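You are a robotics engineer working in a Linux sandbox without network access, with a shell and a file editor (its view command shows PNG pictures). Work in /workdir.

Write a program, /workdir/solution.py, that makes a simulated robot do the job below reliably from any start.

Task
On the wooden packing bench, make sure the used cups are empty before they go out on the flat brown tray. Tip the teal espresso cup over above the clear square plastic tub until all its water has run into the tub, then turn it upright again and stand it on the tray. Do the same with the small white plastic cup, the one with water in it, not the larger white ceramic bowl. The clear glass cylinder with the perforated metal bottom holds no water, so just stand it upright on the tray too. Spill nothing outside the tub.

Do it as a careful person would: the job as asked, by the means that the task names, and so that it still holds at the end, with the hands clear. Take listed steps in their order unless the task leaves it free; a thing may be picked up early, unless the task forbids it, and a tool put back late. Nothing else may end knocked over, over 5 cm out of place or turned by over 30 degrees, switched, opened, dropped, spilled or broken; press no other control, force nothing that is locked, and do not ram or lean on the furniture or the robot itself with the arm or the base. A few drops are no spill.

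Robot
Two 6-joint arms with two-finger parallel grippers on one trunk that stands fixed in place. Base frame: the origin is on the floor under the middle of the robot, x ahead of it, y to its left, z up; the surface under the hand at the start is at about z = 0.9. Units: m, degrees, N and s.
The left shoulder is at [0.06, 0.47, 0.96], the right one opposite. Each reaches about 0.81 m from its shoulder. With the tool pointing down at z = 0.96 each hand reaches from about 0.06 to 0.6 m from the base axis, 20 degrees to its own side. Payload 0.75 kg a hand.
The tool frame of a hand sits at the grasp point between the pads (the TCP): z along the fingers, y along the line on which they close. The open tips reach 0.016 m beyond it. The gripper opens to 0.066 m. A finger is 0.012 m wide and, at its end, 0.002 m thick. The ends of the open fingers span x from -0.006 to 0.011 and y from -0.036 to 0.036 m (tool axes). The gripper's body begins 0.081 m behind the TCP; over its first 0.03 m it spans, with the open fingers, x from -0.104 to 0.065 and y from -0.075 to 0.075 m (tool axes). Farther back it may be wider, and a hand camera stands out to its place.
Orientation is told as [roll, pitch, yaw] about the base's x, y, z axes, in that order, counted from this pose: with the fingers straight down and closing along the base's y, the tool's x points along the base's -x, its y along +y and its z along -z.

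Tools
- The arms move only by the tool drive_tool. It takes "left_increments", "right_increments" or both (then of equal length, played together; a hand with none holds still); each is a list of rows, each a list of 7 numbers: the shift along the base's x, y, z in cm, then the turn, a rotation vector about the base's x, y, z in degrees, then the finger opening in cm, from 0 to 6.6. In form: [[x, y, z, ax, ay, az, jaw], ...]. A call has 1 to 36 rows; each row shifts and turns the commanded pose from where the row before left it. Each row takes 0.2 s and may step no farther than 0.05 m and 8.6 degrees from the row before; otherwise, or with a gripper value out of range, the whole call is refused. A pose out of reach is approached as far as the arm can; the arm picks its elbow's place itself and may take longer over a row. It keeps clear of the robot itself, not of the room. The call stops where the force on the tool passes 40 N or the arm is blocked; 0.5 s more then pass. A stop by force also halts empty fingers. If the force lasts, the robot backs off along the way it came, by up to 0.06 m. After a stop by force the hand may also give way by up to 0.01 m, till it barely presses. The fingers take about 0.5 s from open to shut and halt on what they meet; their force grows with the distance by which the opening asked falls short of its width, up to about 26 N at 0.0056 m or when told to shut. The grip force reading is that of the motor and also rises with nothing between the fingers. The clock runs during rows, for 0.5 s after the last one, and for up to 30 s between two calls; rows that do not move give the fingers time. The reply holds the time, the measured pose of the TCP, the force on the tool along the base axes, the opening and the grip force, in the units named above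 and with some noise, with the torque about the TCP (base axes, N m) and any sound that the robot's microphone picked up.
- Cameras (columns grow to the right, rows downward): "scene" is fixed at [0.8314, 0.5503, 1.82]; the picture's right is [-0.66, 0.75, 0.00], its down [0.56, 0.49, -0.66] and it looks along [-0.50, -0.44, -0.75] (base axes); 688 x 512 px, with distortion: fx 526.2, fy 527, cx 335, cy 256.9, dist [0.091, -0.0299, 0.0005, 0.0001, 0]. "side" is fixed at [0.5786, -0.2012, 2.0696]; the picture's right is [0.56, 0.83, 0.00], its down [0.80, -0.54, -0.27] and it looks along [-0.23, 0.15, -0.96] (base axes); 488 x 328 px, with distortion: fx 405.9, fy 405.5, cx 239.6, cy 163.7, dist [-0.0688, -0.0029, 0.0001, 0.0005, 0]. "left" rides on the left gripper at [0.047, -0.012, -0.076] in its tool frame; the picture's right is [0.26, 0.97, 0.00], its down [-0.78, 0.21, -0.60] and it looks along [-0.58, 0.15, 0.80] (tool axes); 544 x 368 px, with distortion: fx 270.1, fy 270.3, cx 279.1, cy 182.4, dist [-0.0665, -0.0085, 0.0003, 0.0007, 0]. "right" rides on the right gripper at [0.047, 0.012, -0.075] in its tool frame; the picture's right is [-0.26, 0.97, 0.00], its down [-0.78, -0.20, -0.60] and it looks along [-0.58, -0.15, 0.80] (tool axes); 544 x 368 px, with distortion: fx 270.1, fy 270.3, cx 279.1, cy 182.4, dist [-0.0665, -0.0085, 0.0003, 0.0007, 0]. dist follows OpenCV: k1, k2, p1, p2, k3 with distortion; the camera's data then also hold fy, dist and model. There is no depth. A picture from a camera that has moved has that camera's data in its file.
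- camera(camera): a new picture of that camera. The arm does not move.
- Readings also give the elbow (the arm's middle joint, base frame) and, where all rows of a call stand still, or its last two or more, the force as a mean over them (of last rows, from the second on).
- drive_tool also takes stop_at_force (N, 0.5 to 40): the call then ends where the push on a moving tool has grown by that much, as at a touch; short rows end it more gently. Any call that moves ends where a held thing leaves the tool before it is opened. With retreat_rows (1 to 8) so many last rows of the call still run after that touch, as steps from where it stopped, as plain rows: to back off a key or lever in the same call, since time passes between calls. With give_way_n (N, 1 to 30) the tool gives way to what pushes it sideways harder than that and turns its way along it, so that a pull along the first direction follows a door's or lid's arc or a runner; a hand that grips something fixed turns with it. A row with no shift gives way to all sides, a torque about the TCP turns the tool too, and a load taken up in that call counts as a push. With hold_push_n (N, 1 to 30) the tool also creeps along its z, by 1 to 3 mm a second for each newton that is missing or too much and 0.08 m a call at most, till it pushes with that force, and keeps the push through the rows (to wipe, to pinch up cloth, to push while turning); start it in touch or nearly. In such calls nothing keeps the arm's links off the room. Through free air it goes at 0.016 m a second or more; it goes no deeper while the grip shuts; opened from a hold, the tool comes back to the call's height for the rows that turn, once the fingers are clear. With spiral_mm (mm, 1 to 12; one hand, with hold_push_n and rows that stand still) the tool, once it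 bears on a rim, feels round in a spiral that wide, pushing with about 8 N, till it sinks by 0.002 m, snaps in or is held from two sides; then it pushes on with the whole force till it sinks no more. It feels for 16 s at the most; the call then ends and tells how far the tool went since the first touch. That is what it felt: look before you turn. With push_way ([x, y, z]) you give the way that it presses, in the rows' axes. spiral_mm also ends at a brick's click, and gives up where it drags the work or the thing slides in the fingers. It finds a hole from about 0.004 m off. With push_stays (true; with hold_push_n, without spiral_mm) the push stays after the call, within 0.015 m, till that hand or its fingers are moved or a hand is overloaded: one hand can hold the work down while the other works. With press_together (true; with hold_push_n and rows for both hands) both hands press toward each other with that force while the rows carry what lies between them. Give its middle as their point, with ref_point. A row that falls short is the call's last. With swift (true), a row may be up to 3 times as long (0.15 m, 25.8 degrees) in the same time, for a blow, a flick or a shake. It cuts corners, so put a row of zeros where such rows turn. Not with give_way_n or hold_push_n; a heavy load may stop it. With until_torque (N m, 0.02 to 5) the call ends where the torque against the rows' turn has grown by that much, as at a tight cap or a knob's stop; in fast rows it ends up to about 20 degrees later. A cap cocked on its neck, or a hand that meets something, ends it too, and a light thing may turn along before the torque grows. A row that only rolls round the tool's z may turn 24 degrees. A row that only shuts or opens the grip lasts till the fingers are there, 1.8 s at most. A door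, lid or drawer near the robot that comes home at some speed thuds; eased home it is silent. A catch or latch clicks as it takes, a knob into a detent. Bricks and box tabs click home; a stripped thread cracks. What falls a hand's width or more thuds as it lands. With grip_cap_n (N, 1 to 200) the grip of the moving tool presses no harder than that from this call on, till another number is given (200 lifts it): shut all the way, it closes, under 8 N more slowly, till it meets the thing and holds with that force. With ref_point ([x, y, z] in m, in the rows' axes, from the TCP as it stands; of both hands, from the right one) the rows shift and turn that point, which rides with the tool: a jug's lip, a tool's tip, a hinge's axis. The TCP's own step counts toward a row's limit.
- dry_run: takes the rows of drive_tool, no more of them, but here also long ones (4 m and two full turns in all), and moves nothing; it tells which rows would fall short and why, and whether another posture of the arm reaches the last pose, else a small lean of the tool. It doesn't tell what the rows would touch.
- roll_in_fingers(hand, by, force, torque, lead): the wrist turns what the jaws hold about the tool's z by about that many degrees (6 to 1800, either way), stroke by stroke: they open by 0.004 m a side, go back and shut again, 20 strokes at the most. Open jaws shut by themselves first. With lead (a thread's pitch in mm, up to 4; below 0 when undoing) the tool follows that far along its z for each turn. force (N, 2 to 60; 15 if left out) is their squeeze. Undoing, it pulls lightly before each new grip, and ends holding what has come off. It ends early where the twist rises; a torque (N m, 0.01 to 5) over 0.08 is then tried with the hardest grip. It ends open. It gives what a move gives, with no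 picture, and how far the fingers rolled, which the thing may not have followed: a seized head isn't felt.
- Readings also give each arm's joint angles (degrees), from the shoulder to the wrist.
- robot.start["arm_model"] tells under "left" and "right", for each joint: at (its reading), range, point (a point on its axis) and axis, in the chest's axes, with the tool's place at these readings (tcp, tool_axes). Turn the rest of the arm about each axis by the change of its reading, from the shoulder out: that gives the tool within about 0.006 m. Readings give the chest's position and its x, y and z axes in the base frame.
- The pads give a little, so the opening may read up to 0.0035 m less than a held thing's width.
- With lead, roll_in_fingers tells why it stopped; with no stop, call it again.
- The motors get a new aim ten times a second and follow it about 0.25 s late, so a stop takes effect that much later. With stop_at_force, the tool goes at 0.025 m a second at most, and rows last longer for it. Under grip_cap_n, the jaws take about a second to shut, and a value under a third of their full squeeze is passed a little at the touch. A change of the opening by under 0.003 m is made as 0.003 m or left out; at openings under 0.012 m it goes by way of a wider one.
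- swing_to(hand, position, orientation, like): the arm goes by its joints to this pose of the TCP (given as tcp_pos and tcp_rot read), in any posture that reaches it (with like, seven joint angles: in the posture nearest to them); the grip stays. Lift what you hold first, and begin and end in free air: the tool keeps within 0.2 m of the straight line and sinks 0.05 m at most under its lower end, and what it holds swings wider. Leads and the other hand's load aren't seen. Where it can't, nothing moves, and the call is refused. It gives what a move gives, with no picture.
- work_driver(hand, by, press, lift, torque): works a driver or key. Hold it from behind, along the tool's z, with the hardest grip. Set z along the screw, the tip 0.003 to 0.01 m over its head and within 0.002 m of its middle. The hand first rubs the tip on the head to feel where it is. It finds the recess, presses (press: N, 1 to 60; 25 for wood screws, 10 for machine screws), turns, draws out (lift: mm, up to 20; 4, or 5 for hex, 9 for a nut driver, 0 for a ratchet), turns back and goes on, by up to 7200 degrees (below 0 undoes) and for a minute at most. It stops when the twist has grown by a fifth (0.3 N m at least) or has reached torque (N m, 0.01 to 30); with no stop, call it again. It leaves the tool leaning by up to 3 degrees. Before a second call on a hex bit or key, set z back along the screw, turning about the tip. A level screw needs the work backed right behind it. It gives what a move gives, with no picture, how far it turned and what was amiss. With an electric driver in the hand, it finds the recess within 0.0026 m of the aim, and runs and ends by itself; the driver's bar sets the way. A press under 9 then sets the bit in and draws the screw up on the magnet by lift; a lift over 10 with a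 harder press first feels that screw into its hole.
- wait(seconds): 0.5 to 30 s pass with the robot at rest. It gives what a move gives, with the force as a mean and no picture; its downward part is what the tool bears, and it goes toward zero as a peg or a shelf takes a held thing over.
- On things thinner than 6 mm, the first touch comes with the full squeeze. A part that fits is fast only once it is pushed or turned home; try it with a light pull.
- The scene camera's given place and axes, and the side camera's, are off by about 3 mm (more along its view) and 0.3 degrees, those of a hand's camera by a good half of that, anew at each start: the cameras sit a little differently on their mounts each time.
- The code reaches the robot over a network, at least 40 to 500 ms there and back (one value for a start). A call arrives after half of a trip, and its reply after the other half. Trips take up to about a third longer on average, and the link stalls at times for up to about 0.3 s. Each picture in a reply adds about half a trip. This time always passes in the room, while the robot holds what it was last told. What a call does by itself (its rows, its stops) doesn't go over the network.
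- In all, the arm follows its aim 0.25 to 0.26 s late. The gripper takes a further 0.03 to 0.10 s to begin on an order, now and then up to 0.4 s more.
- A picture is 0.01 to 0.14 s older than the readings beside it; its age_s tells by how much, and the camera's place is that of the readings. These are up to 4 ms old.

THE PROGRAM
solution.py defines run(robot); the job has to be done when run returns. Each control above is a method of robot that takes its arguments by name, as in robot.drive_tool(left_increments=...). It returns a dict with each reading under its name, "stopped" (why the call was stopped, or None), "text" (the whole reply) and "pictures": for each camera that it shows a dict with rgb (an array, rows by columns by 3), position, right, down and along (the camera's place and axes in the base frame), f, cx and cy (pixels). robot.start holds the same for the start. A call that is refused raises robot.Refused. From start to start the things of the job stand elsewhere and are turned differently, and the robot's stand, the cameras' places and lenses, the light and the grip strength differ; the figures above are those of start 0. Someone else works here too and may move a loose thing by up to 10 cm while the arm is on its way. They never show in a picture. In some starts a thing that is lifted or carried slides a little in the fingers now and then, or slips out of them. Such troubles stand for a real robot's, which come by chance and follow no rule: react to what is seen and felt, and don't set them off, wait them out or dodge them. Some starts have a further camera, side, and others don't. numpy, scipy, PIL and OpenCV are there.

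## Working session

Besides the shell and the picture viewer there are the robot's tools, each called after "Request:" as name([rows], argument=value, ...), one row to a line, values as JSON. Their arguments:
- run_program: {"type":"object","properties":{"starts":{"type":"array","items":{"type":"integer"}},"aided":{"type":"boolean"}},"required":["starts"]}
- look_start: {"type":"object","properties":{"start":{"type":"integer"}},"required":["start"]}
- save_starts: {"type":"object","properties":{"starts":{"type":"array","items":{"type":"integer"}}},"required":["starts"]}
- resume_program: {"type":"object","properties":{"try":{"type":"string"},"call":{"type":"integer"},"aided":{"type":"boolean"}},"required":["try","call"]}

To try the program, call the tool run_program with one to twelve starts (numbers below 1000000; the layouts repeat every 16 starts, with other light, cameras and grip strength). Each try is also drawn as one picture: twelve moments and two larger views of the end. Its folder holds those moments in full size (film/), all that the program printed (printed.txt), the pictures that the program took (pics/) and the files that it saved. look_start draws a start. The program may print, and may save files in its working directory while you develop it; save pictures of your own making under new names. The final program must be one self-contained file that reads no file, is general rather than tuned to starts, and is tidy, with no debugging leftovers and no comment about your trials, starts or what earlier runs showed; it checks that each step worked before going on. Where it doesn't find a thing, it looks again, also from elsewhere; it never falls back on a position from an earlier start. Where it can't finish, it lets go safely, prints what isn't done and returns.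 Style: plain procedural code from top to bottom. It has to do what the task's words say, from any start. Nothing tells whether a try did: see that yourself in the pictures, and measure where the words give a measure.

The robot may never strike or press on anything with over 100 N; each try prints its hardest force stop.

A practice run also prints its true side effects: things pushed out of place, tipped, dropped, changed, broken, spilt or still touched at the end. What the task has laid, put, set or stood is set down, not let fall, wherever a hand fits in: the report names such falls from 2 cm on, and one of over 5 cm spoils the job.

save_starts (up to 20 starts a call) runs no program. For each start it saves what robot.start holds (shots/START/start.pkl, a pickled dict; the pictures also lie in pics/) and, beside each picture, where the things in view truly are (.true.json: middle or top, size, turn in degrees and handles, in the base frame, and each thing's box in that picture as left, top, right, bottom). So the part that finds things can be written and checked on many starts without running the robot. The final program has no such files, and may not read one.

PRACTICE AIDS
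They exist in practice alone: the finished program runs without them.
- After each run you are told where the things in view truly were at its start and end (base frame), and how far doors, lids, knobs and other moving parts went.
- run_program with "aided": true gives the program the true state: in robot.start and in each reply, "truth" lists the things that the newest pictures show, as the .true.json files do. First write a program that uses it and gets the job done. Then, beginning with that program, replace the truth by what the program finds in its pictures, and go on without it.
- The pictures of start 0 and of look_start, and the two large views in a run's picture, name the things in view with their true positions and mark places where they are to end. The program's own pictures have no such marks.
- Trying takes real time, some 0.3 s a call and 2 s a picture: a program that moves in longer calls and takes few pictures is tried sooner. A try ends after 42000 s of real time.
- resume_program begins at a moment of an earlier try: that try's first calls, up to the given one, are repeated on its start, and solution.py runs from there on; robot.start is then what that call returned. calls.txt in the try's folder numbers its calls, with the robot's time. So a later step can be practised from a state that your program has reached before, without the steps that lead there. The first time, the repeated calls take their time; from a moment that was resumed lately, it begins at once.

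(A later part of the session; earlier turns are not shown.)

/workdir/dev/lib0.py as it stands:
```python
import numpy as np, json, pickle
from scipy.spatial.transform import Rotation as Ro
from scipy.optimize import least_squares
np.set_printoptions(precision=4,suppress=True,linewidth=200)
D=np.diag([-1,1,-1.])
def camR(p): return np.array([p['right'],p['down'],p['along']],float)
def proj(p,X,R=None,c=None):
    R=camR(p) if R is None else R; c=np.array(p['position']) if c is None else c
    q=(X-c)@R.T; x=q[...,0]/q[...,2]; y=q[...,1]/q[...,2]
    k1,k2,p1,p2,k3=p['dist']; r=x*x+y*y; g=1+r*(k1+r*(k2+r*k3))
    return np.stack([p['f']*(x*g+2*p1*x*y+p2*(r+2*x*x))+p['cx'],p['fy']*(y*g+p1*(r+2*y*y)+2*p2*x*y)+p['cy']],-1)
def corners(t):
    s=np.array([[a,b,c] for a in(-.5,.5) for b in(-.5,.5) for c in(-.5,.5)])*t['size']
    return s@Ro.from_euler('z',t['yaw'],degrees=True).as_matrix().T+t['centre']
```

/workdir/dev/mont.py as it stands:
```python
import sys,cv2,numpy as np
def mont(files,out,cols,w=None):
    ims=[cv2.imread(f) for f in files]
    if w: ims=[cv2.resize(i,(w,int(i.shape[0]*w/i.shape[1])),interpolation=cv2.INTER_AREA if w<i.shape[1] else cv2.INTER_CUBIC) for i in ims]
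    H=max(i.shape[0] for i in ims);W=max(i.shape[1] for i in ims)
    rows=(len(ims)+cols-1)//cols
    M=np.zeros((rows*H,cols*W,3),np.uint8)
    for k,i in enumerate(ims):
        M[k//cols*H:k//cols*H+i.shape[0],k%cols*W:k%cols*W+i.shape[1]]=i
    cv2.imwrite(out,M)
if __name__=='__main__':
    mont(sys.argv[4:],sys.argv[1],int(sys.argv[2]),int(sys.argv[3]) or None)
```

```bash
cd /workdir; cat > dev/base.py <<'E'
import numpy as np, pickle, json
from scipy.spatial.transform import Rotation as Ro
np.set_printoptions(precision=4,suppress=True,linewidth=200)
D=np.diag([-1,1,-1.])
S={}
def rot(ax,deg):
    ax=np.asarray(ax,float); return Ro.from_rotvec(ax/np.linalg.norm(ax)*np.radians(deg)).as_matrix()
X,Y,Z=np.eye(3)
def init(robot):
    S['robot']=robot; S['r']=robot.start; S['jaw']={h:robot.start[h+'_finger_gap']*100 for h in('left','right')}; S['n']=0
def pose(h):
    r=S['r']; return np.array(r[h+'_tcp_pos']),Ro.from_euler('xyz',r[h+'_tcp_rot'],degrees=True).as_matrix()@D
def show(tag,h):
    r=S['r']; print(tag,r['time_s'],r[h+'_tcp_pos'],r[h+'_tcp_rot'],'F',r[h+'_contact_force'],'gap',r[h+'_finger_gap'],r[h+'_gripper_force'],r[h+'_joint angles'],r['stopped'],[l for l in r['text'].split('\n') if not l.startswith(('left','right','time','chest','truth'))])
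def follow(h,poses,jaw=None,**kw):
    if jaw is not None: S['jaw'][h]=jaw
    p,R=pose(h); rows=[]
    for q,Q in poses:
        rows.append([*((q-p)*100),*Ro.from_matrix(Q@R.T).as_rotvec(degrees=True),S['jaw'][h]]); p,R=q,Q
    rows=[[float(x) for x in r] for r in rows]
    for i in range(0,len(rows),36):
        S['r']=S['robot'].drive_tool(**{h+'_increments':rows[i:i+36]},**kw)
        if S['r']['stopped']: break
    return S['r']
def move(h,q,Q=None,jaw=None,v=0.025,w=5,**kw):
    p,R=pose(h); Q=R if Q is None else Q; q=np.array(q,float)
    rv=Ro.from_matrix(Q@R.T).as_rotvec()
    n=int(max(np.linalg.norm(q-p)/v,np.degrees(np.linalg.norm(rv))/w)*1.5)+2
    t=np.arange(1,n+1)/n; t=t*t*(3-2*t)
    return follow(h,[(p+(q-p)*s,Ro.from_rotvec(rv*s).as_matrix()@R) for s in t],jaw,**kw)
def grip(h,jaw,**kw):
    return follow(h,[pose(h)]*3,jaw,**kw)
def snap(cam,tag=''):
    r=S['robot'].camera(camera=cam); S['n']+=1
    rec=dict(cam=cam,tag=tag,pic=r['pictures'][cam],truth=r.get('truth'),r={k:v for k,v in S['r'].items() if k not in('pictures','truth')})
    pickle.dump(rec,open(f"snap_{S['n']:02d}_{cam}_{tag}.pkl",'wb'))
    return r
def truth(name,r=None):
    r=r or S['robot'].start
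    t=r['truth']; t=t['things'] if isinstance(t,dict) and 'things' in t else t
    for x in t:
        if x['name']==name: return x
def toolR(head,theta=0,lean=0):
    return rot(Z,head)@rot(X,lean)@rot(Y,-theta)@D
E
cat > dev/e1.py <<'E'
def run(robot):
    init(robot); print(robot.start['truth'])
    t=truth('espresso cup'); c=np.array(t['centre'])-0.0135*rot(Z,t['yaw'])@X; c[2]=0.956
    w=np.array(truth('powder measure')['centre']); w[2]=0.945
    g=np.array(truth('grounds cylinder')['centre']); g[2]=0.985
    # glass views
    for dz in (0.10,0.05,0.025):
        move('left',g+[0,-0.034,dz],toolR(0),jaw=4.5); show('glass','left'); snap('left',f'glass{dz}')
    move('left',g+[0,-0.034,0.12],toolR(0))
    for th in (0,20):
      for nm,o in (('white',w),('esp',c)):
        R=toolR(0,th)
        move('right',o+[0,-0.03,0.0]-0.10*R[:,2],R,jaw=4.5)
        for dz in (0.10,0.05,0.025):
            move('right',o+[0,-0.03,0.0]-dz*R[:,2],R,jaw=4.5); show(nm,'right'); snap('right',f'{nm}{th}_{dz}')
        move('right',o+[0,-0.03,0.10],R)
    snap('scene')
    # look at the right gripper with the left camera
    move('right',[0.33,-0.10,1.12],toolR(0),jaw=1); show('pose','right')
    move('left',[0.33,0.17,1.12],toolR(-90,55),jaw=6.6); show('pose','left'); snap('left','gr1'); snap('scene')
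    move('right',[0.33,-0.10,1.12],toolR(90)); show('pose','right'); snap('left','gr2');snap('scene')
E
cat dev/base.py dev/e1.py > solution.py
```

```text
(no output)
```

Request:
run_program(starts=[2], aided=true)

```text
start 2: the program ran to its end; ended at 62 s after 47 calls; force stops 1, the hardest at 40 N; side effects: none; picture: runs/004_start2/film.png
truly, at the start (base frame, m): espresso cup middle [0.391, -0.442, 0.928], turned -6.0 degrees; food tub middle [0.449, -0.272, 0.947], turned -67.0 degrees; serving tray middle [0.43, 0.02, 0.908], turned 90.0 degrees; powder measure middle [0.5, -0.427, 0.923], turned -168.0 degrees; grounds cylinder middle [0.511, 0.283, 0.942], turned 1.0 degrees; decaf stamp middle [0.6, -0.45, 0.935], turned -90.0 degrees; passed stamp middle [0.6, -0.525, 0.935], turned -90.0 degrees; bench brush middle [0.6, 0.37, 0.907], turned -82.0 degrees; cupping bowl middle [0.63, 0.56, 0.931], turned -90.0 degrees; cupping bowl middle [0.63, 0.665, 0.931], turned -90.0 degrees
truly, at the end (base frame, m): espresso cup middle [0.391, -0.442, 0.928], turned -6.0 degrees; food tub middle [0.449, -0.272, 0.947], turned -67.0 degrees; serving tray middle [0.43, 0.02, 0.908], turned 90.0 degrees; powder measure middle [0.5, -0.427, 0.923], turned -168.0 degrees; grounds cylinder middle [0.511, 0.283, 0.942], turned 1.0 degrees; probe thermometer middle [0.599, 0.143, 0.909], turned -100.0 degrees; dosing cup middle [0.66, -0.05, 0.933], turned -90.0 degrees; bench brush middle [0.6, 0.37, 0.907], turned -82.0 degrees; index card middle [0.63, -0.29, 0.901], turned -87.0 degrees; cup of grounds middle [0.72, 0.18, 0.933], turned -90.0 degrees; caddy tin middle [0.74, -0.17, 0.96], turned -90.0 degrees
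truly, parts that move: grinder crank turns from 0 (shut) to 360 (open) degrees: -0 at the start, -0 to -0 on the way, -0 at the end
1.5] None ['stops so far: 1, the hardest at 40 N']
white 15.0 [0.5027, -0.4567, 0.9982] [0.2, -0.8, 0.0] F [2.2, 0.1, 6.7] gap 0.045 0.0 [1.6, 16.4, 0.0, 79.8, 0.2, 83.0, 1.5] None ['stops so far: 1, the hardest at 40 N']
white 16.3 [0.4994, -0.4569, 0.9719] [0.2, -0.5, 0.0] F [2.2, 0.6, 6.3] gap 0.045 0.1 [1.6, 16.8, 0.0, 84.4, 0.2, 78.3, 1.5] None ['stops so far: 1, the hardest at 40 N']
esp 21.6 [0.377, -0.4707, 1.0555] [0.0, 0.1, 0.0] F [14.8, 0.1, 5.2] gap 0.045 0.0 [-0.1, -8.0, 0.0, 99.9, 0.0, 88.2, -0.1] None ['stops so far: 1, the hardest at 40 N']
esp 23.1 [0.376, -0.4705, 1.0126] [0.0, -1.1, 0.0] F [5.8, 0.9, 5.1] gap 0.045 0.0 [-0.1, -8.0, 0.0, 108.2, 0.0, 78.8, -0.1] None ['stops so far: 1, the hardest at 40 N']
esp 24.3 [0.3761, -0.4705, 0.9839] [0.2, -0.7, 0.0] F [1.8, 0.2, 6.7] gap 0.045 0.0 [-0.2, -6.5, 0.0, 112.2, 0.2, 73.7, -0.3] None ['stops so far: 1, the hardest at 40 N']
white 29.4 [0.4671, -0.4568, 1.0388] [-0.1, -20.2, 0.2] F [-2.5, -0.8, 3.3] gap 0.045 0.0 [2.3, -3.5, 0.0, 100.6, -1.0, 62.8, 2.4] None ['stops so far: 1, the hardest at 40 N']
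white 30.9 [0.4834, -0.4549, 0.9931] [-0.1, -19.8, -0.4] F [1.2, -0.5, 6.9] gap 0.045 0.1 [2.5, 1.3, 0.0, 103.6, -1.3, 55.3, 3.4] None ['stops so far: 1, the hardest at 40 N']
white 32.2 [0.4909, -0.458, 0.9679] [0.1, -20.0, 0.1] F [1.2, 0.4, 6.6] gap 0.045 0.0 [1.8, 3.9, 0.0, 105.5, -0.6, 50.7, 1.9] None ['stops so far: 1, the hardest at 40 N']
esp 37.8 [0.3405, -0.4718, 1.0506] [0.1, -19.8, -0.5] F [12.5, 1.0, 6.2] gap 0.045 0.0 [-0.5, -27.7, 0.0, 120.5, 0.1, 67.4, -0.1] None ['stops so far: 1, the hardest at 40 N']
esp 39.5 [0.3585, -0.4713, 1.0101] [-0.3, -21.3, 0.1] F [-0.4, 1.3, 6.7] gap 0.045 0.1 [-0.1, -23.9, 0.0, 125.9, -0.2, 56.8, -0.1] None ['stops so far: 1, the hardest at 40 N']
esp 40.7 [0.3704, -0.4705, 0.9795] [0.0, -20.3, 0.3] F [0.2, -0.8, 6.8] gap 0.045 0.1 [-0.3, -19.3, 0.0, 127.9, 0.3, 51.1, -0.8] None ['stops so far: 1, the hardest at 40 N']
pose 48.1 [0.3325, -0.0996, 1.1272] [-0.7, -1.8, -0.1] F [-13.4, -20.1, -16.2] gap 0.0099 0.1 [54.4, 25.9, 0.0, 39.9, -2.0, 113.7, 53.7] None ['stops so far: 1, the hardest at 40 N']
pose 54.8 [0.3322, 0.1692, 1.1323] [-3.4, -56.8, -87.9] F [12.2, -5.9, 5.3] gap 0.066 0.1 [25.7, -9.5, 0.0, 104.1, 55.9, 67.6, -78.4] None ['stops so far: 1, the hardest at 40 N']
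pose 61.4 [0.3308, -0.0994, 1.1138] [1.4, 1.0, 89.4] F [11.4, 15.3, 11.4] gap 0.0099 0.0 [53.6, 26.2, 0.0, 42.1, 0.5, 113.4, -35.6] None ['stops so far: 1, the hardest at 40 N']
```

```bash
cd /workdir; cut -c1-400 runs/004_start2/printed.txt | head -8; ls runs/004_start2 runs/004_start2/pics; python3 dev/mont.py dev/m1.png 3 0 $(ls runs/004_start2/pics/*_left.png | sed -n 2,4p) $(ls runs/004_start2/pics/*_right.png | sed -n '2,$p')
```

```text
[{'name': 'espresso cup', 'centre': [0.391, -0.442, 0.928], 'size': [0.088, 0.061, 0.056], 'yaw': -6.0, 'tilt': 0, 'foot_top_z': [0.9, 0.956]}, {'name': 'food tub', 'centre': [0.449, -0.272, 0.947], 'size': [0.145, 0.145, 0.095], 'yaw': -67.0, 'tilt': 0, 'foot_top_z': [0.9, 0.995]}, {'name': 'serving tray', 'centre': [0.43, 0.02, 0.908], 'size': [0.36, 0.27, 0.016], 'yaw': 90.0, 'tilt': 0, 'foot_t
glass 4.6 [0.5098, 0.2504, 1.081] [0.3, 0.4, 0.2] F [-26.3, 13.2, -15.7] gap 0.045 0.0 [26.1, 35.8, 0.0, 32.2, -0.1, 112.5, 26.2] None []
glass 6.2 [0.5138, 0.2466, 1.0201] [0.9, 1.3, -0.1] F [27.8, -12.5, 8.2] gap 0.045 0.0 [26.3, 33.3, 0.0, 48.8, -0.2, 99.6, 26.1] None []
glass 7.2 [0.5104, 0.2476, 1.01] [0.1, 0.1, -0.1] F [25.0, -13.3, 8.0] gap 0.045 0.1 [26.3, 30.5, 0.0, 55.4, -0.1, 94.3, 26.1] None []
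white 13.6 [0.4969, -0.457, 1.0433] [-0.3, 0.7, 0.3] F [-17.6, -1.2, -6.0] gap 0.045 0.0 [1.8, 16.0, 0.0, 71.9, -0.3, 92.9, 1.5] None ['stops so far: 1, the hardest at 40 N']
white 15.0 [0.5027, -0.4567, 0.9982] [0.2, -0.8, 0.0] F [2.2, 0.1, 6.7] gap 0.045 0.0 [1.6, 16.4, 0.0, 79.8, 0.2, 83.0, 1.5] None ['stops so far: 1, the hardest at 40 N']
white 16.3 [0.4994, -0.4569, 0.9719] [0.2, -0.5, 0.0] F [2.2, 0.6, 6.3] gap 0.045 0.1 [1.6, 16.8, 0.0, 84.4, 0.2, 78.3, 1.5] None ['stops so far: 1, the hardest at 40 N']
esp 21.6 [0.377, -0.4707, 1.0555] [0.0, 0.1, 0.0] F [14.8, 0.1, 5.2] gap 0.045 0.0 [-0.1, -8.0, 0.0, 99.9, 0.0, 88.2, -0.1] None ['stops so far: 1, the hardest at 40 N']
runs/004_start2:
calls.txt
film
film.png
pics
printed.txt
snap_01_left_glass0.1.pkl
snap_02_left_glass0.05.pkl
snap_03_left_glass0.025.pkl
snap_04_right_white0_0.1.pkl
snap_05_right_white0_0.05.pkl
snap_06_right_white0_0.025.pkl
snap_07_right_esp0_0.1.pkl
snap_08_right_esp0_0.05.pkl
snap_09_right_esp0_0.025.pkl
snap_10_right_white20_0.1.pkl
snap_11_right_white20_0.05.pkl
snap_12_right_white20_0.025.pkl
snap_13_right_esp20_0.1.pkl
snap_14_right_esp20_0.05.pkl
snap_15_right_esp20_0.025.pkl
snap_16_scene_.pkl
snap_17_left_gr1.pkl
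snap_18_scene_.pkl
snap_19_left_gr2.pkl
snap_20_scene_.pkl
solution.py

runs/004_start2/pics:
000_left.json
000_left.png
000_right.json
000_right.png
000_scene.json
000_scene.png
000_side.json
000_side.png
002_left.json
002_left.png
005_left.json
005_left.png
007_left.json
007_left.png
012_right.json
012_right.png
014_right.json
014_right.png
016_right.json
016_right.png
021_right.json
021_right.png
023_right.json
023_right.png
025_right.json
025_right.png
030_right.json
030_right.png
032_right.json
032_right.png
035_right.json
035_right.png
040_right.json
040_right.png
042_right.json
042_right.png
044_right.json
044_right.png
046_scene.json
046_scene.png
051_left.json
051_left.png
052_scene.json
052_scene.png
055_left.json
055_left.png
056_scene.json
056_scene.png
```

View /workdir/dev/m1.png

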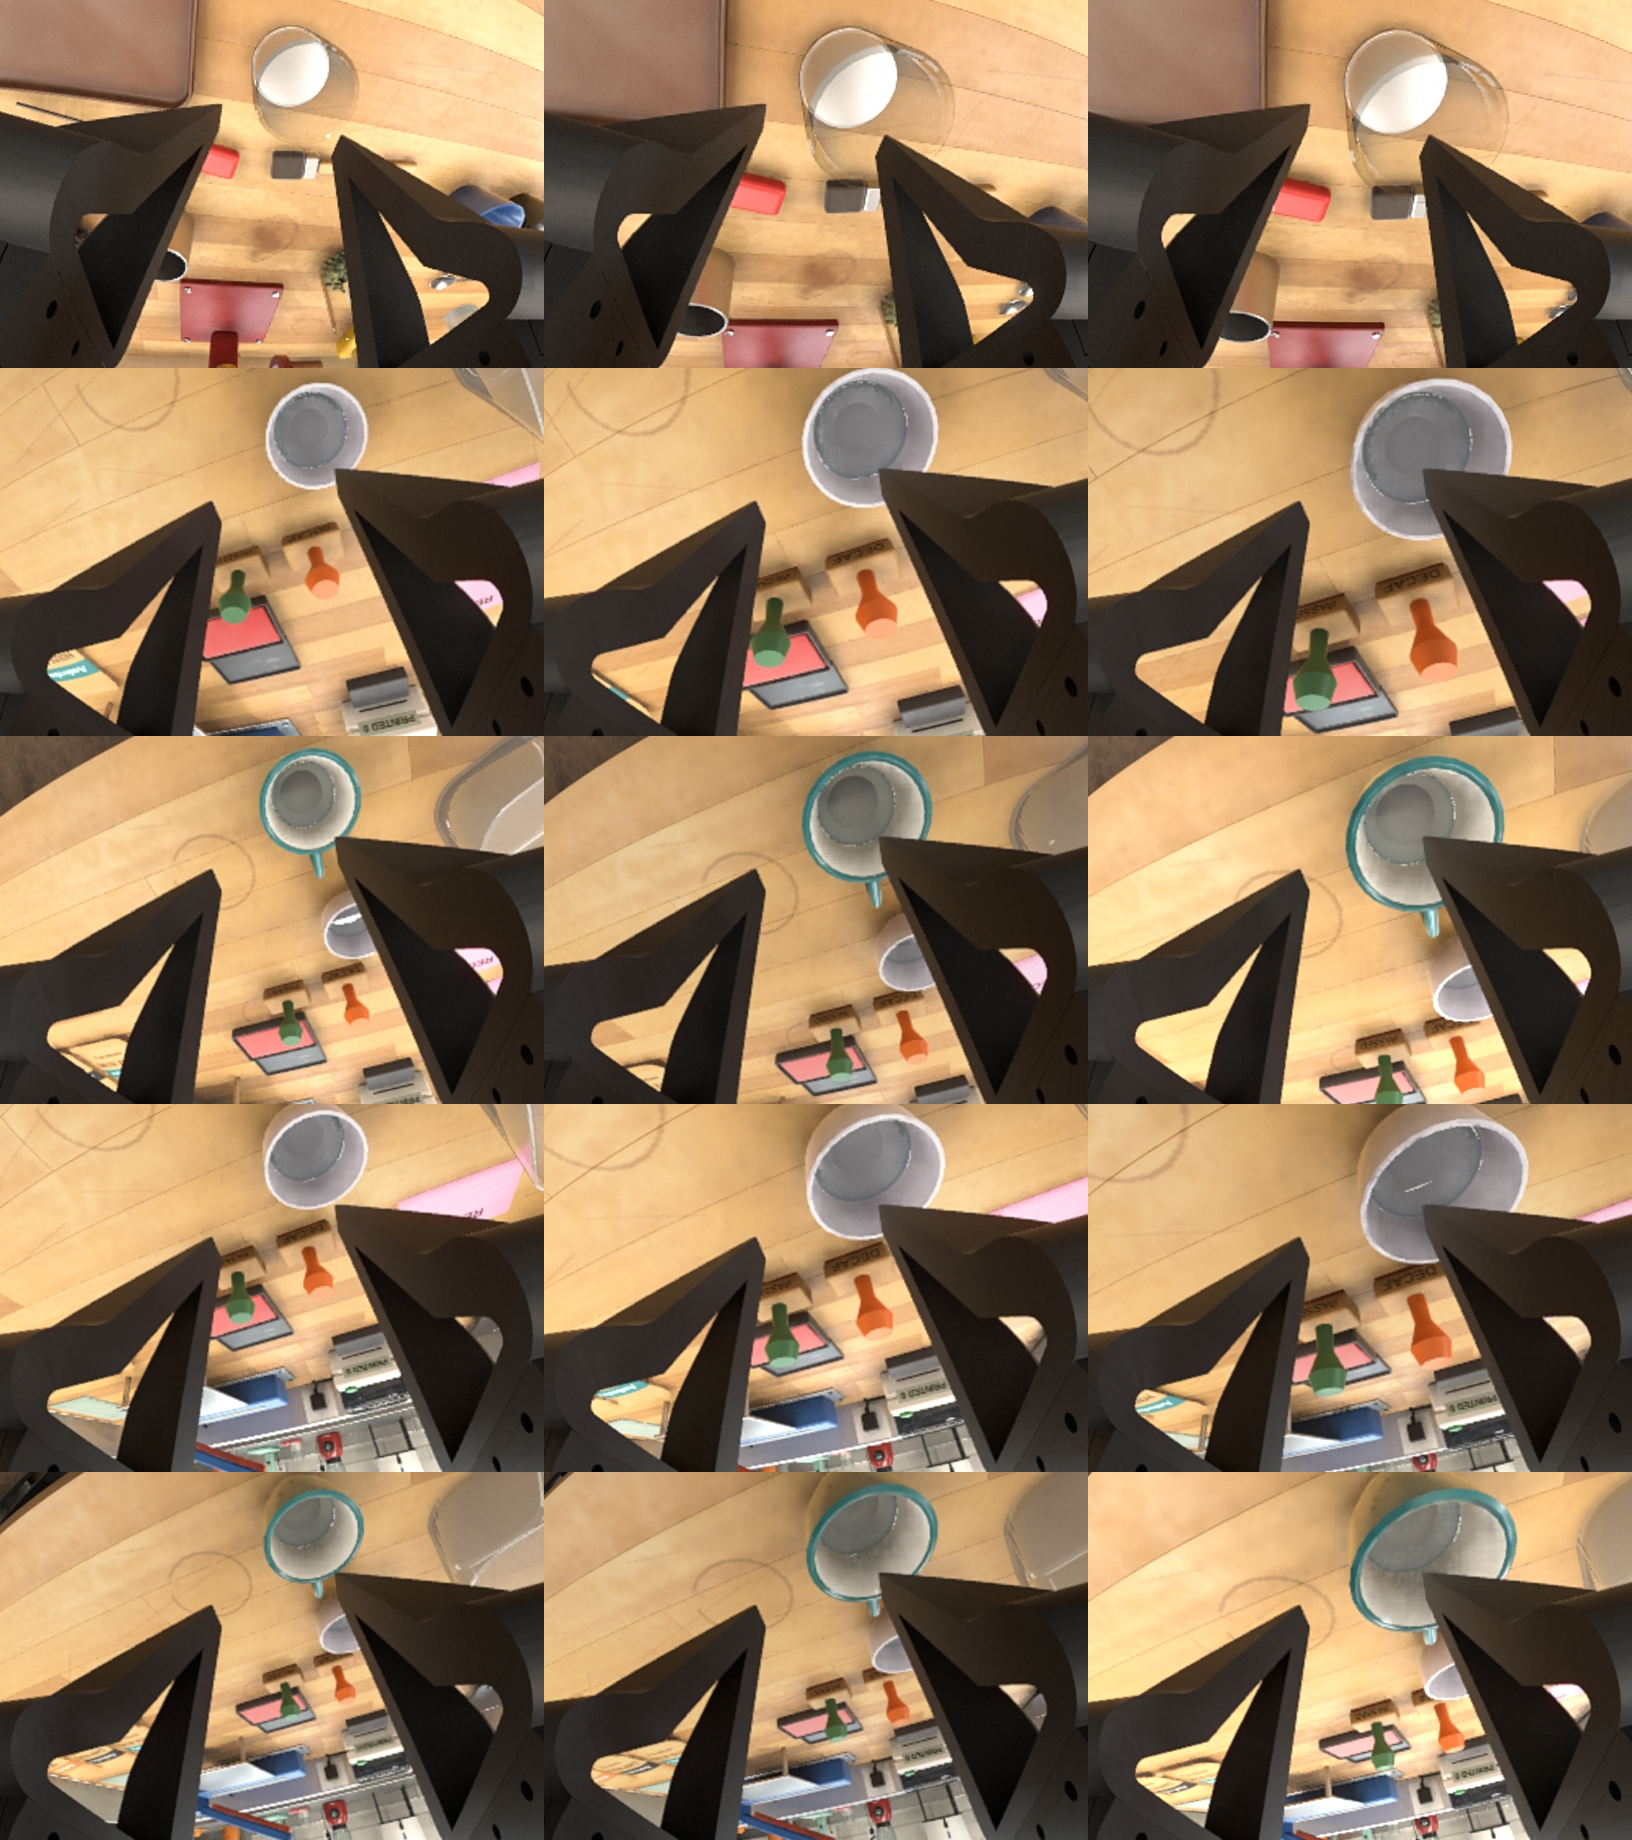

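```bash
cd /workdir; P=runs/004_start2/pics; python3 dev/mont.py dev/m1.png 2 1000 $P/051_left.png $P/055_left.png $P/052_scene.png $P/056_scene.png
```

```text
(no output)
```

View /workdir/dev/m1.png

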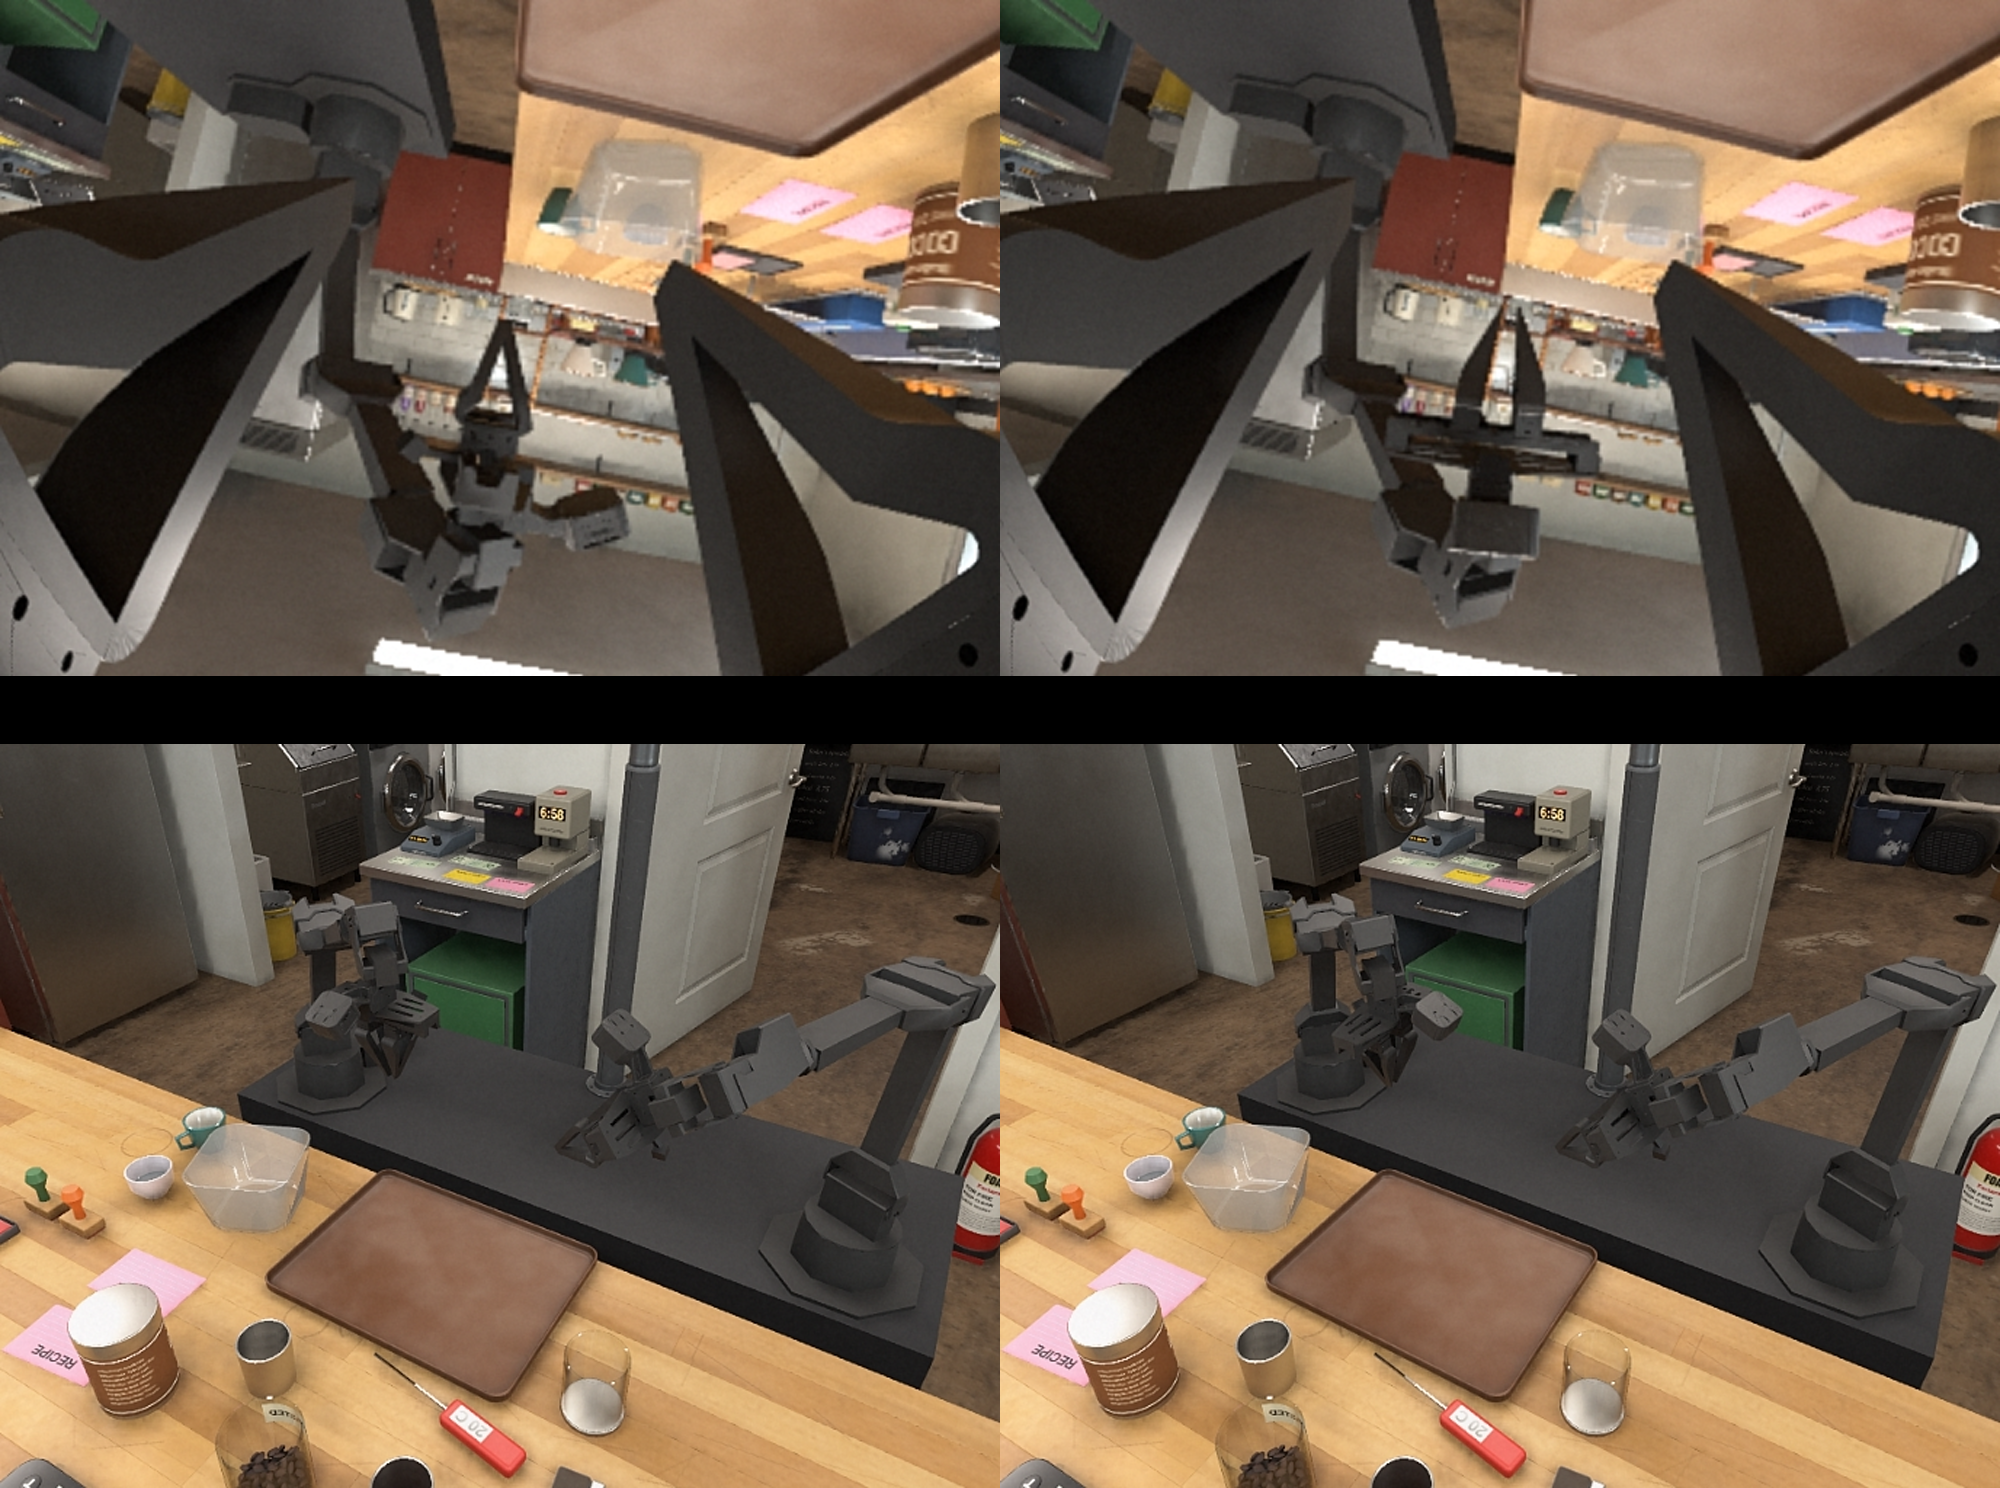

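```bash
cd /workdir/dev; cat > t2.py <<'E'
from lib0 import *
import cv2
out=[]
for f,ax in (('snap_17_left_gr1',0),('snap_19_left_gr2',1)):
    d=pickle.load(open(f'../runs/004_start2/{f}.pkl','rb')); p=d['pic']; r=d['r']
    R=Ro.from_euler('xyz',r['right_tcp_rot'],degrees=True).as_matrix()@D; o=np.array(r['right_tcp_pos'])
    a,b=np.meshgrid(np.arange(-.15,.15,.0004),np.arange(-.24,.08,.0004))
    u=proj(p,o+a[...,None]*R[:,ax]+b[...,None]*R[:,2]).astype(np.float32)
    im=cv2.remap(p['rgb'],u[...,0],u[...,1],cv2.INTER_CUBIC)
    im=(255*(im/255.)**.6).astype(np.uint8)
    for k in range(0,800,50):
        cv2.line(im,(0,k),(750,k),(255,255,0),1) if k%100==0 else None
    for k in range(25,750,50): cv2.line(im,(k,0),(k,800),(0,255,255),1) if (k-375)%100==0 else None
    out.append(im); print(R.T@(p['position']-o))
cv2.imwrite('m1.png',np.hstack(out)[...,::-1])
E
python3 t2.py
```

```text
[ 0.0125  0.3561 -0.011 ]
[-0.357   0.0163 -0.0258]
```

View /workdir/dev/m1.png

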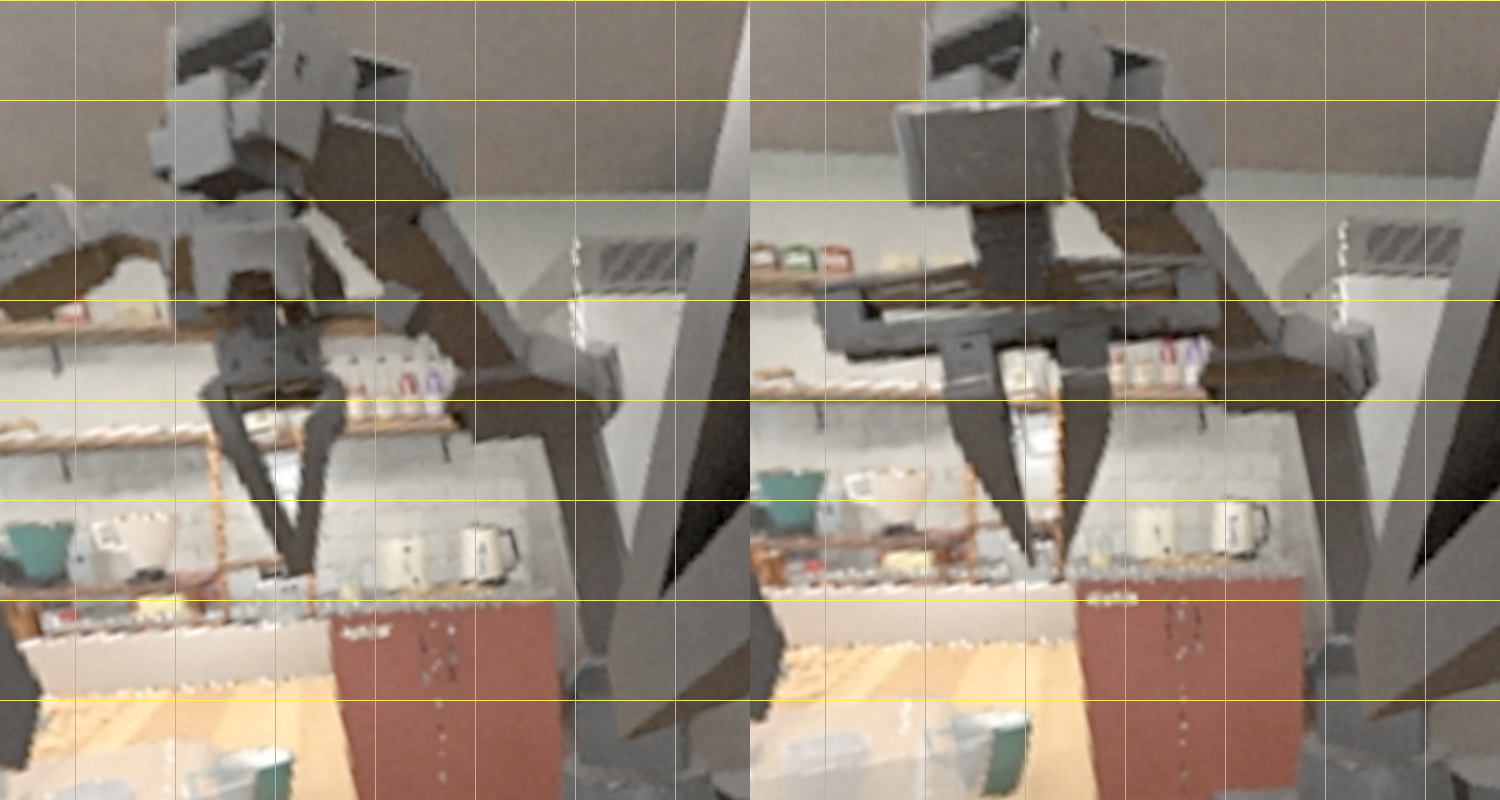

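```bash
cd /workdir; cat > dev/e2.py <<'E'
def run(robot):
    init(robot)
    t=truth('espresso cup'); c=np.array(t['centre'])-0.0135*rot(Z,t['yaw'])@X; c[2]=0.956
    w=np.array(truth('powder measure')['centre']); w[2]=0.945
    tub=np.array(truth('food tub')['centre']); tub[2]=0.995
    tray=np.array(truth('serving tray')['centre']); tray[2]=0.904
    move('left',[tub[0]+0.0,tub[1]+0.30,1.07],toolR(-90,35),jaw=6.6); show('obs','left')
    for nm,o,rad,lean,hgt,spot in (('esp',c,0.028,8,0.056,[-.02,-.12,0]),('white',w,0.031,0,0.045,[-.09,-.12,0])):
        th=20; sg=1
        R=toolR(0,th,sg*lean)   # cup on +y side
        g=o+[0,-sg*rad,-0.002]
        move('right',g-0.08*R[:,2],R,jaw=3); snap('right',nm+'pre')
        move('right',g,R,v=0.01); move('right',g,R); show('at','right'); snap('right',nm+'at')
        grip('right',0); show('shut','right'); snap('right',nm+'shut')
        p0,R0=pose('right'); rimT=R0.T@(o-p0); CT=R0.T   # cup frame in tool
        move('right',g+[0,0,0.13],R,v=0.015); show('up','right'); snap('right',nm+'up'); snap('scene',nm+'up')
        al=np.degrees(np.arctan2(tub[1]+.47,tub[0]-.06)); head=al+20
        def at(phi,lipz,back):
            C=rot(Z,head)@rot(X,-sg*phi)
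            lip=tub+[0,0,lipz]-rot(Z,head)@Y*sg*back
            Rt=C@CT.T
            return lip-C@(Y*sg*0.03)-Rt@rimT,Rt
        move('right',*at(0,0.075,0.0),v=0.015,w=3); show('over','right'); snap('right',nm+'over')
        last=0
        for phi in (30,45,60,75,90,105,115):
            follow('right',[at(f,np.interp(f,[0,60,85,115],[0.075,0.04,0.04,0.07]),0.0) for f in np.arange(last+2.5,phi+.1,2.5)]); last=phi
            show(f'phi{phi}','right'); snap('right',f'{nm}{phi}'); snap('left',f'{nm}{phi}')
        S['r']=robot.wait(seconds=2); snap('right',nm+'end'); snap('scene',nm+'end')
        follow('right',[at(f,np.interp(f,[0,60,85,115],[0.075,0.06,0.06,0.07]),0.0) for f in np.arange(110,-.1,-5)]); show('back','right'); snap('right',nm+'back')
        if nm=='esp': move('left',[0.3,0.35,1.15],toolR(-45,35))
        s=tray+spot+[0,0,hgt]; al=np.degrees(np.arctan2(s[1]+.47,s[0]-.06)); Rt=rot(Z,al)@CT.T
        q=s-Rt@rimT
        move('right',q+[0,0,0.11],Rt); move('right',q+[0,0,0.02],Rt); show('above','right')
        for k in range(7):
            move('right',q+[0,0,0.016-0.004*k],Rt); show('down','right')
        snap('right',nm+'down')
        grip('right',3); show('open','right'); snap('right',nm+'open')
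        move('right',q-0.05*Rt[:,2],Rt); move('right',q+[0,0,0.13]-0.05*Rt[:,2],Rt); snap('scene',nm+'done')
        move('right',[0.4,-0.45,1.1],toolR(0))
        if nm=='esp': move('left',[tub[0]+0.0,tub[1]+0.30,1.07],toolR(-90,35))
E
cat dev/base.py dev/e2.py > solution.py
```

```text
(no output)
```

Request:
run_program(starts=[2], aided=true)

```text
start 2: the program ran to its end; ended at 145 s after 111 calls; force stops 0; side effects: something was spilt; picture: runs/005_start2/film.png
truly, at the start (base frame, m): espresso cup middle [0.391, -0.442, 0.928], turned -6.0 degrees; food tub middle [0.449, -0.272, 0.947], turned -67.0 degrees; serving tray middle [0.43, 0.02, 0.908], turned 90.0 degrees; powder measure middle [0.5, -0.427, 0.923], turned -168.0 degrees; grounds cylinder middle [0.511, 0.283, 0.942], turned 1.0 degrees; decaf stamp middle [0.6, -0.45, 0.935], turned -90.0 degrees; passed stamp middle [0.6, -0.525, 0.935], turned -90.0 degrees; bench brush middle [0.6, 0.37, 0.907], turned -82.0 degrees; cupping bowl middle [0.63, 0.56, 0.931], turned -90.0 degrees; cupping bowl middle [0.63, 0.665, 0.931], turned -90.0 degrees
truly, at the end (base frame, m): espresso cup middle [0.421, -0.096, 0.932], turned 33.0 degrees; food tub middle [0.449, -0.272, 0.947], turned -67.0 degrees; serving tray middle [0.43, 0.02, 0.908], turned 90.0 degrees; powder measure middle [0.342, -0.108, 0.927], turned -111.0 degrees; grounds cylinder middle [0.511, 0.283, 0.942], turned 1.0 degrees; dosing cup middle [0.66, -0.05, 0.933], turned -90.0 degrees; probe thermometer middle [0.599, 0.143, 0.909], turned -100.0 degrees; decaf stamp middle [0.6, -0.45, 0.935], turned -90.0 degrees; passed stamp middle [0.6, -0.525, 0.935], turned -90.0 degrees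; roasted bean jar middle [0.76, 0.05, 0.95], turned -90.0 degrees; cup of grounds middle [0.72, 0.18, 0.933], turned -90.0 degrees; index card middle [0.63, -0.29, 0.901], turned -87.0 degrees; caddy tin middle [0.74, -0.17, 0.96], turned -90.0 degrees; bench brush middle [0.6, 0.37, 0.907], turned -82.0 degrees; ink pad middle [0.72, -0.57, 0.908], turned -90.0 degrees; index card middle [0.74, -0.29, 0.901], turned -84.0 degrees
truly, parts that move: kitchen scale tare button slides from 0 (shut) to 2 (open) mm: -0 at the start, -0 to -0 on the way, -0 at the end
-13.7, -4.2, -7.7] gap 0.0018 32.8 [14.5, 6.3, 0.0, 81.1, 12.0, 74.7, -32.8] None []
phi30 101.7 [0.4917, -0.3061, 1.0672] [-30.7, -15.3, 57.5] F [16.8, 8.8, 3.9] gap 0.0018 32.5 [29.3, 1.9, 0.0, 92.8, -23.5, 59.5, -16.5] None []
phi45 103.9 [0.4825, -0.3043, 1.086] [-47.3, -14.2, 61.1] F [13.3, 9.0, 3.4] gap 0.0018 32.6 [36.8, -1.8, 0.0, 100.3, -45.9, 56.9, -0.7] None []
phi60 105.9 [0.4732, -0.2969, 1.0898] [-62.0, -10.6, 64.5] F [8.4, 6.0, 2.2] gap 0.0018 32.8 [43.5, -1.7, 0.0, 107.1, -66.8, 59.7, 14.3] None []
phi75 107.8 [0.4588, -0.2895, 1.0995] [-76.4, -6.3, 66.1] F [2.6, 1.7, 5.1] gap 0.0018 32.9 [49.3, -0.2, 0.0, 112.6, -83.8, 68.2, 25.4] None []
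phi90 109.8 [0.4525, -0.2774, 1.1011] [-90.3, -0.2, 66.3] F [2.7, 0.3, 5.7] gap 0.0018 33.3 [52.5, 5.2, 0.0, 115.5, -97.4, 78.4, 31.6] None []
phi105 111.8 [0.4395, -0.2654, 1.1158] [-104.4, 4.4, 66.1] F [2.4, 0.8, 5.1] gap 0.0018 32.9 [54.2, 8.8, 0.0, 118.2, -109.2, 88.6, 34.3] None []
phi115 113.3 [0.4319, -0.2567, 1.1217] [-113.9, 7.8, 65.3] F [0.3, 2.9, 5.7] gap 0.0018 32.5 [54.2, 12.0, 0.0, 119.7, -117.0, 95.6, 34.9] None []
back 121.6 [0.489, -0.3185, 1.0614] [-0.4, -18.4, 46.2] F [-16.2, -3.4, -8.2] gap 0.0018 32.4 [15.5, 7.7, 0.0, 82.0, 9.3, 74.4, -31.9] None []
above 127.4 [0.3632, -0.117, 0.9697] [-0.3, -20.2, 52.3] F [1.2, 0.6, 6.7] gap 0.0018 33.2 [49.0, 9.8, 0.0, 97.3, 1.1, 52.7, -3.9] None []
down 128.4 [0.3629, -0.119, 0.9592] [0.1, -19.4, 52.7] F [1.0, 2.0, 5.3] gap 0.0018 33.0 [48.6, 10.5, 0.0, 98.3, 1.9, 51.9, -5.2] None []
down 129.4 [0.3638, -0.1199, 0.956] [0.0, -19.4, 52.4] F [2.3, 1.3, 6.1] gap 0.0018 32.9 [48.5, 10.7, 0.0, 98.6, 1.6, 51.4, -4.8] None []
down 130.3 [0.3637, -0.1203, 0.9519] [-0.1, -19.4, 52.4] F [1.6, 1.7, 6.9] gap 0.0018 33.1 [48.5, 10.9, 0.0, 99.2, 1.6, 50.6, -4.8] None []
down 131.3 [0.3643, -0.1199, 0.9491] [-0.1, -19.4, 52.3] F [1.9, 1.1, 6.2] gap 0.0018 33.0 [48.5, 11.2, 0.0, 99.3, 1.6, 50.1, -4.7] None []
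down 132.3 [0.3645, -0.1198, 0.9439] [-0.1, -19.4, 52.3] F [2.4, 0.9, 5.9] gap 0.0018 33.1 [48.5, 11.6, 0.0, 99.9, 1.6, 49.2, -4.7] None []
down 133.3 [0.3648, -0.1195, 0.9419] [-0.1, -20.5, 52.2] F [7.1, 6.1, 14.7] gap 0.0018 32.7 [48.5, 11.3, 0.0, 100.9, 1.6, 47.4, -4.6] None []
down 134.2 [0.3646, -0.1194, 0.942] [-0.2, -20.7, 52.2] F [8.6, 5.2, 13.7] gap 0.0018 33.0 [48.6, 11.2, 0.0, 101.1, 1.5, 47.1, -4.5] None []
open 135.7 [0.3594, -0.1207, 0.9343] [0.0, -19.0, 52.5] F [-0.3, -1.6, 3.2] gap 0.0299 0.1 [48.9, 11.8, 0.0, 101.4, 1.5, 47.9, -4.5] None []
```

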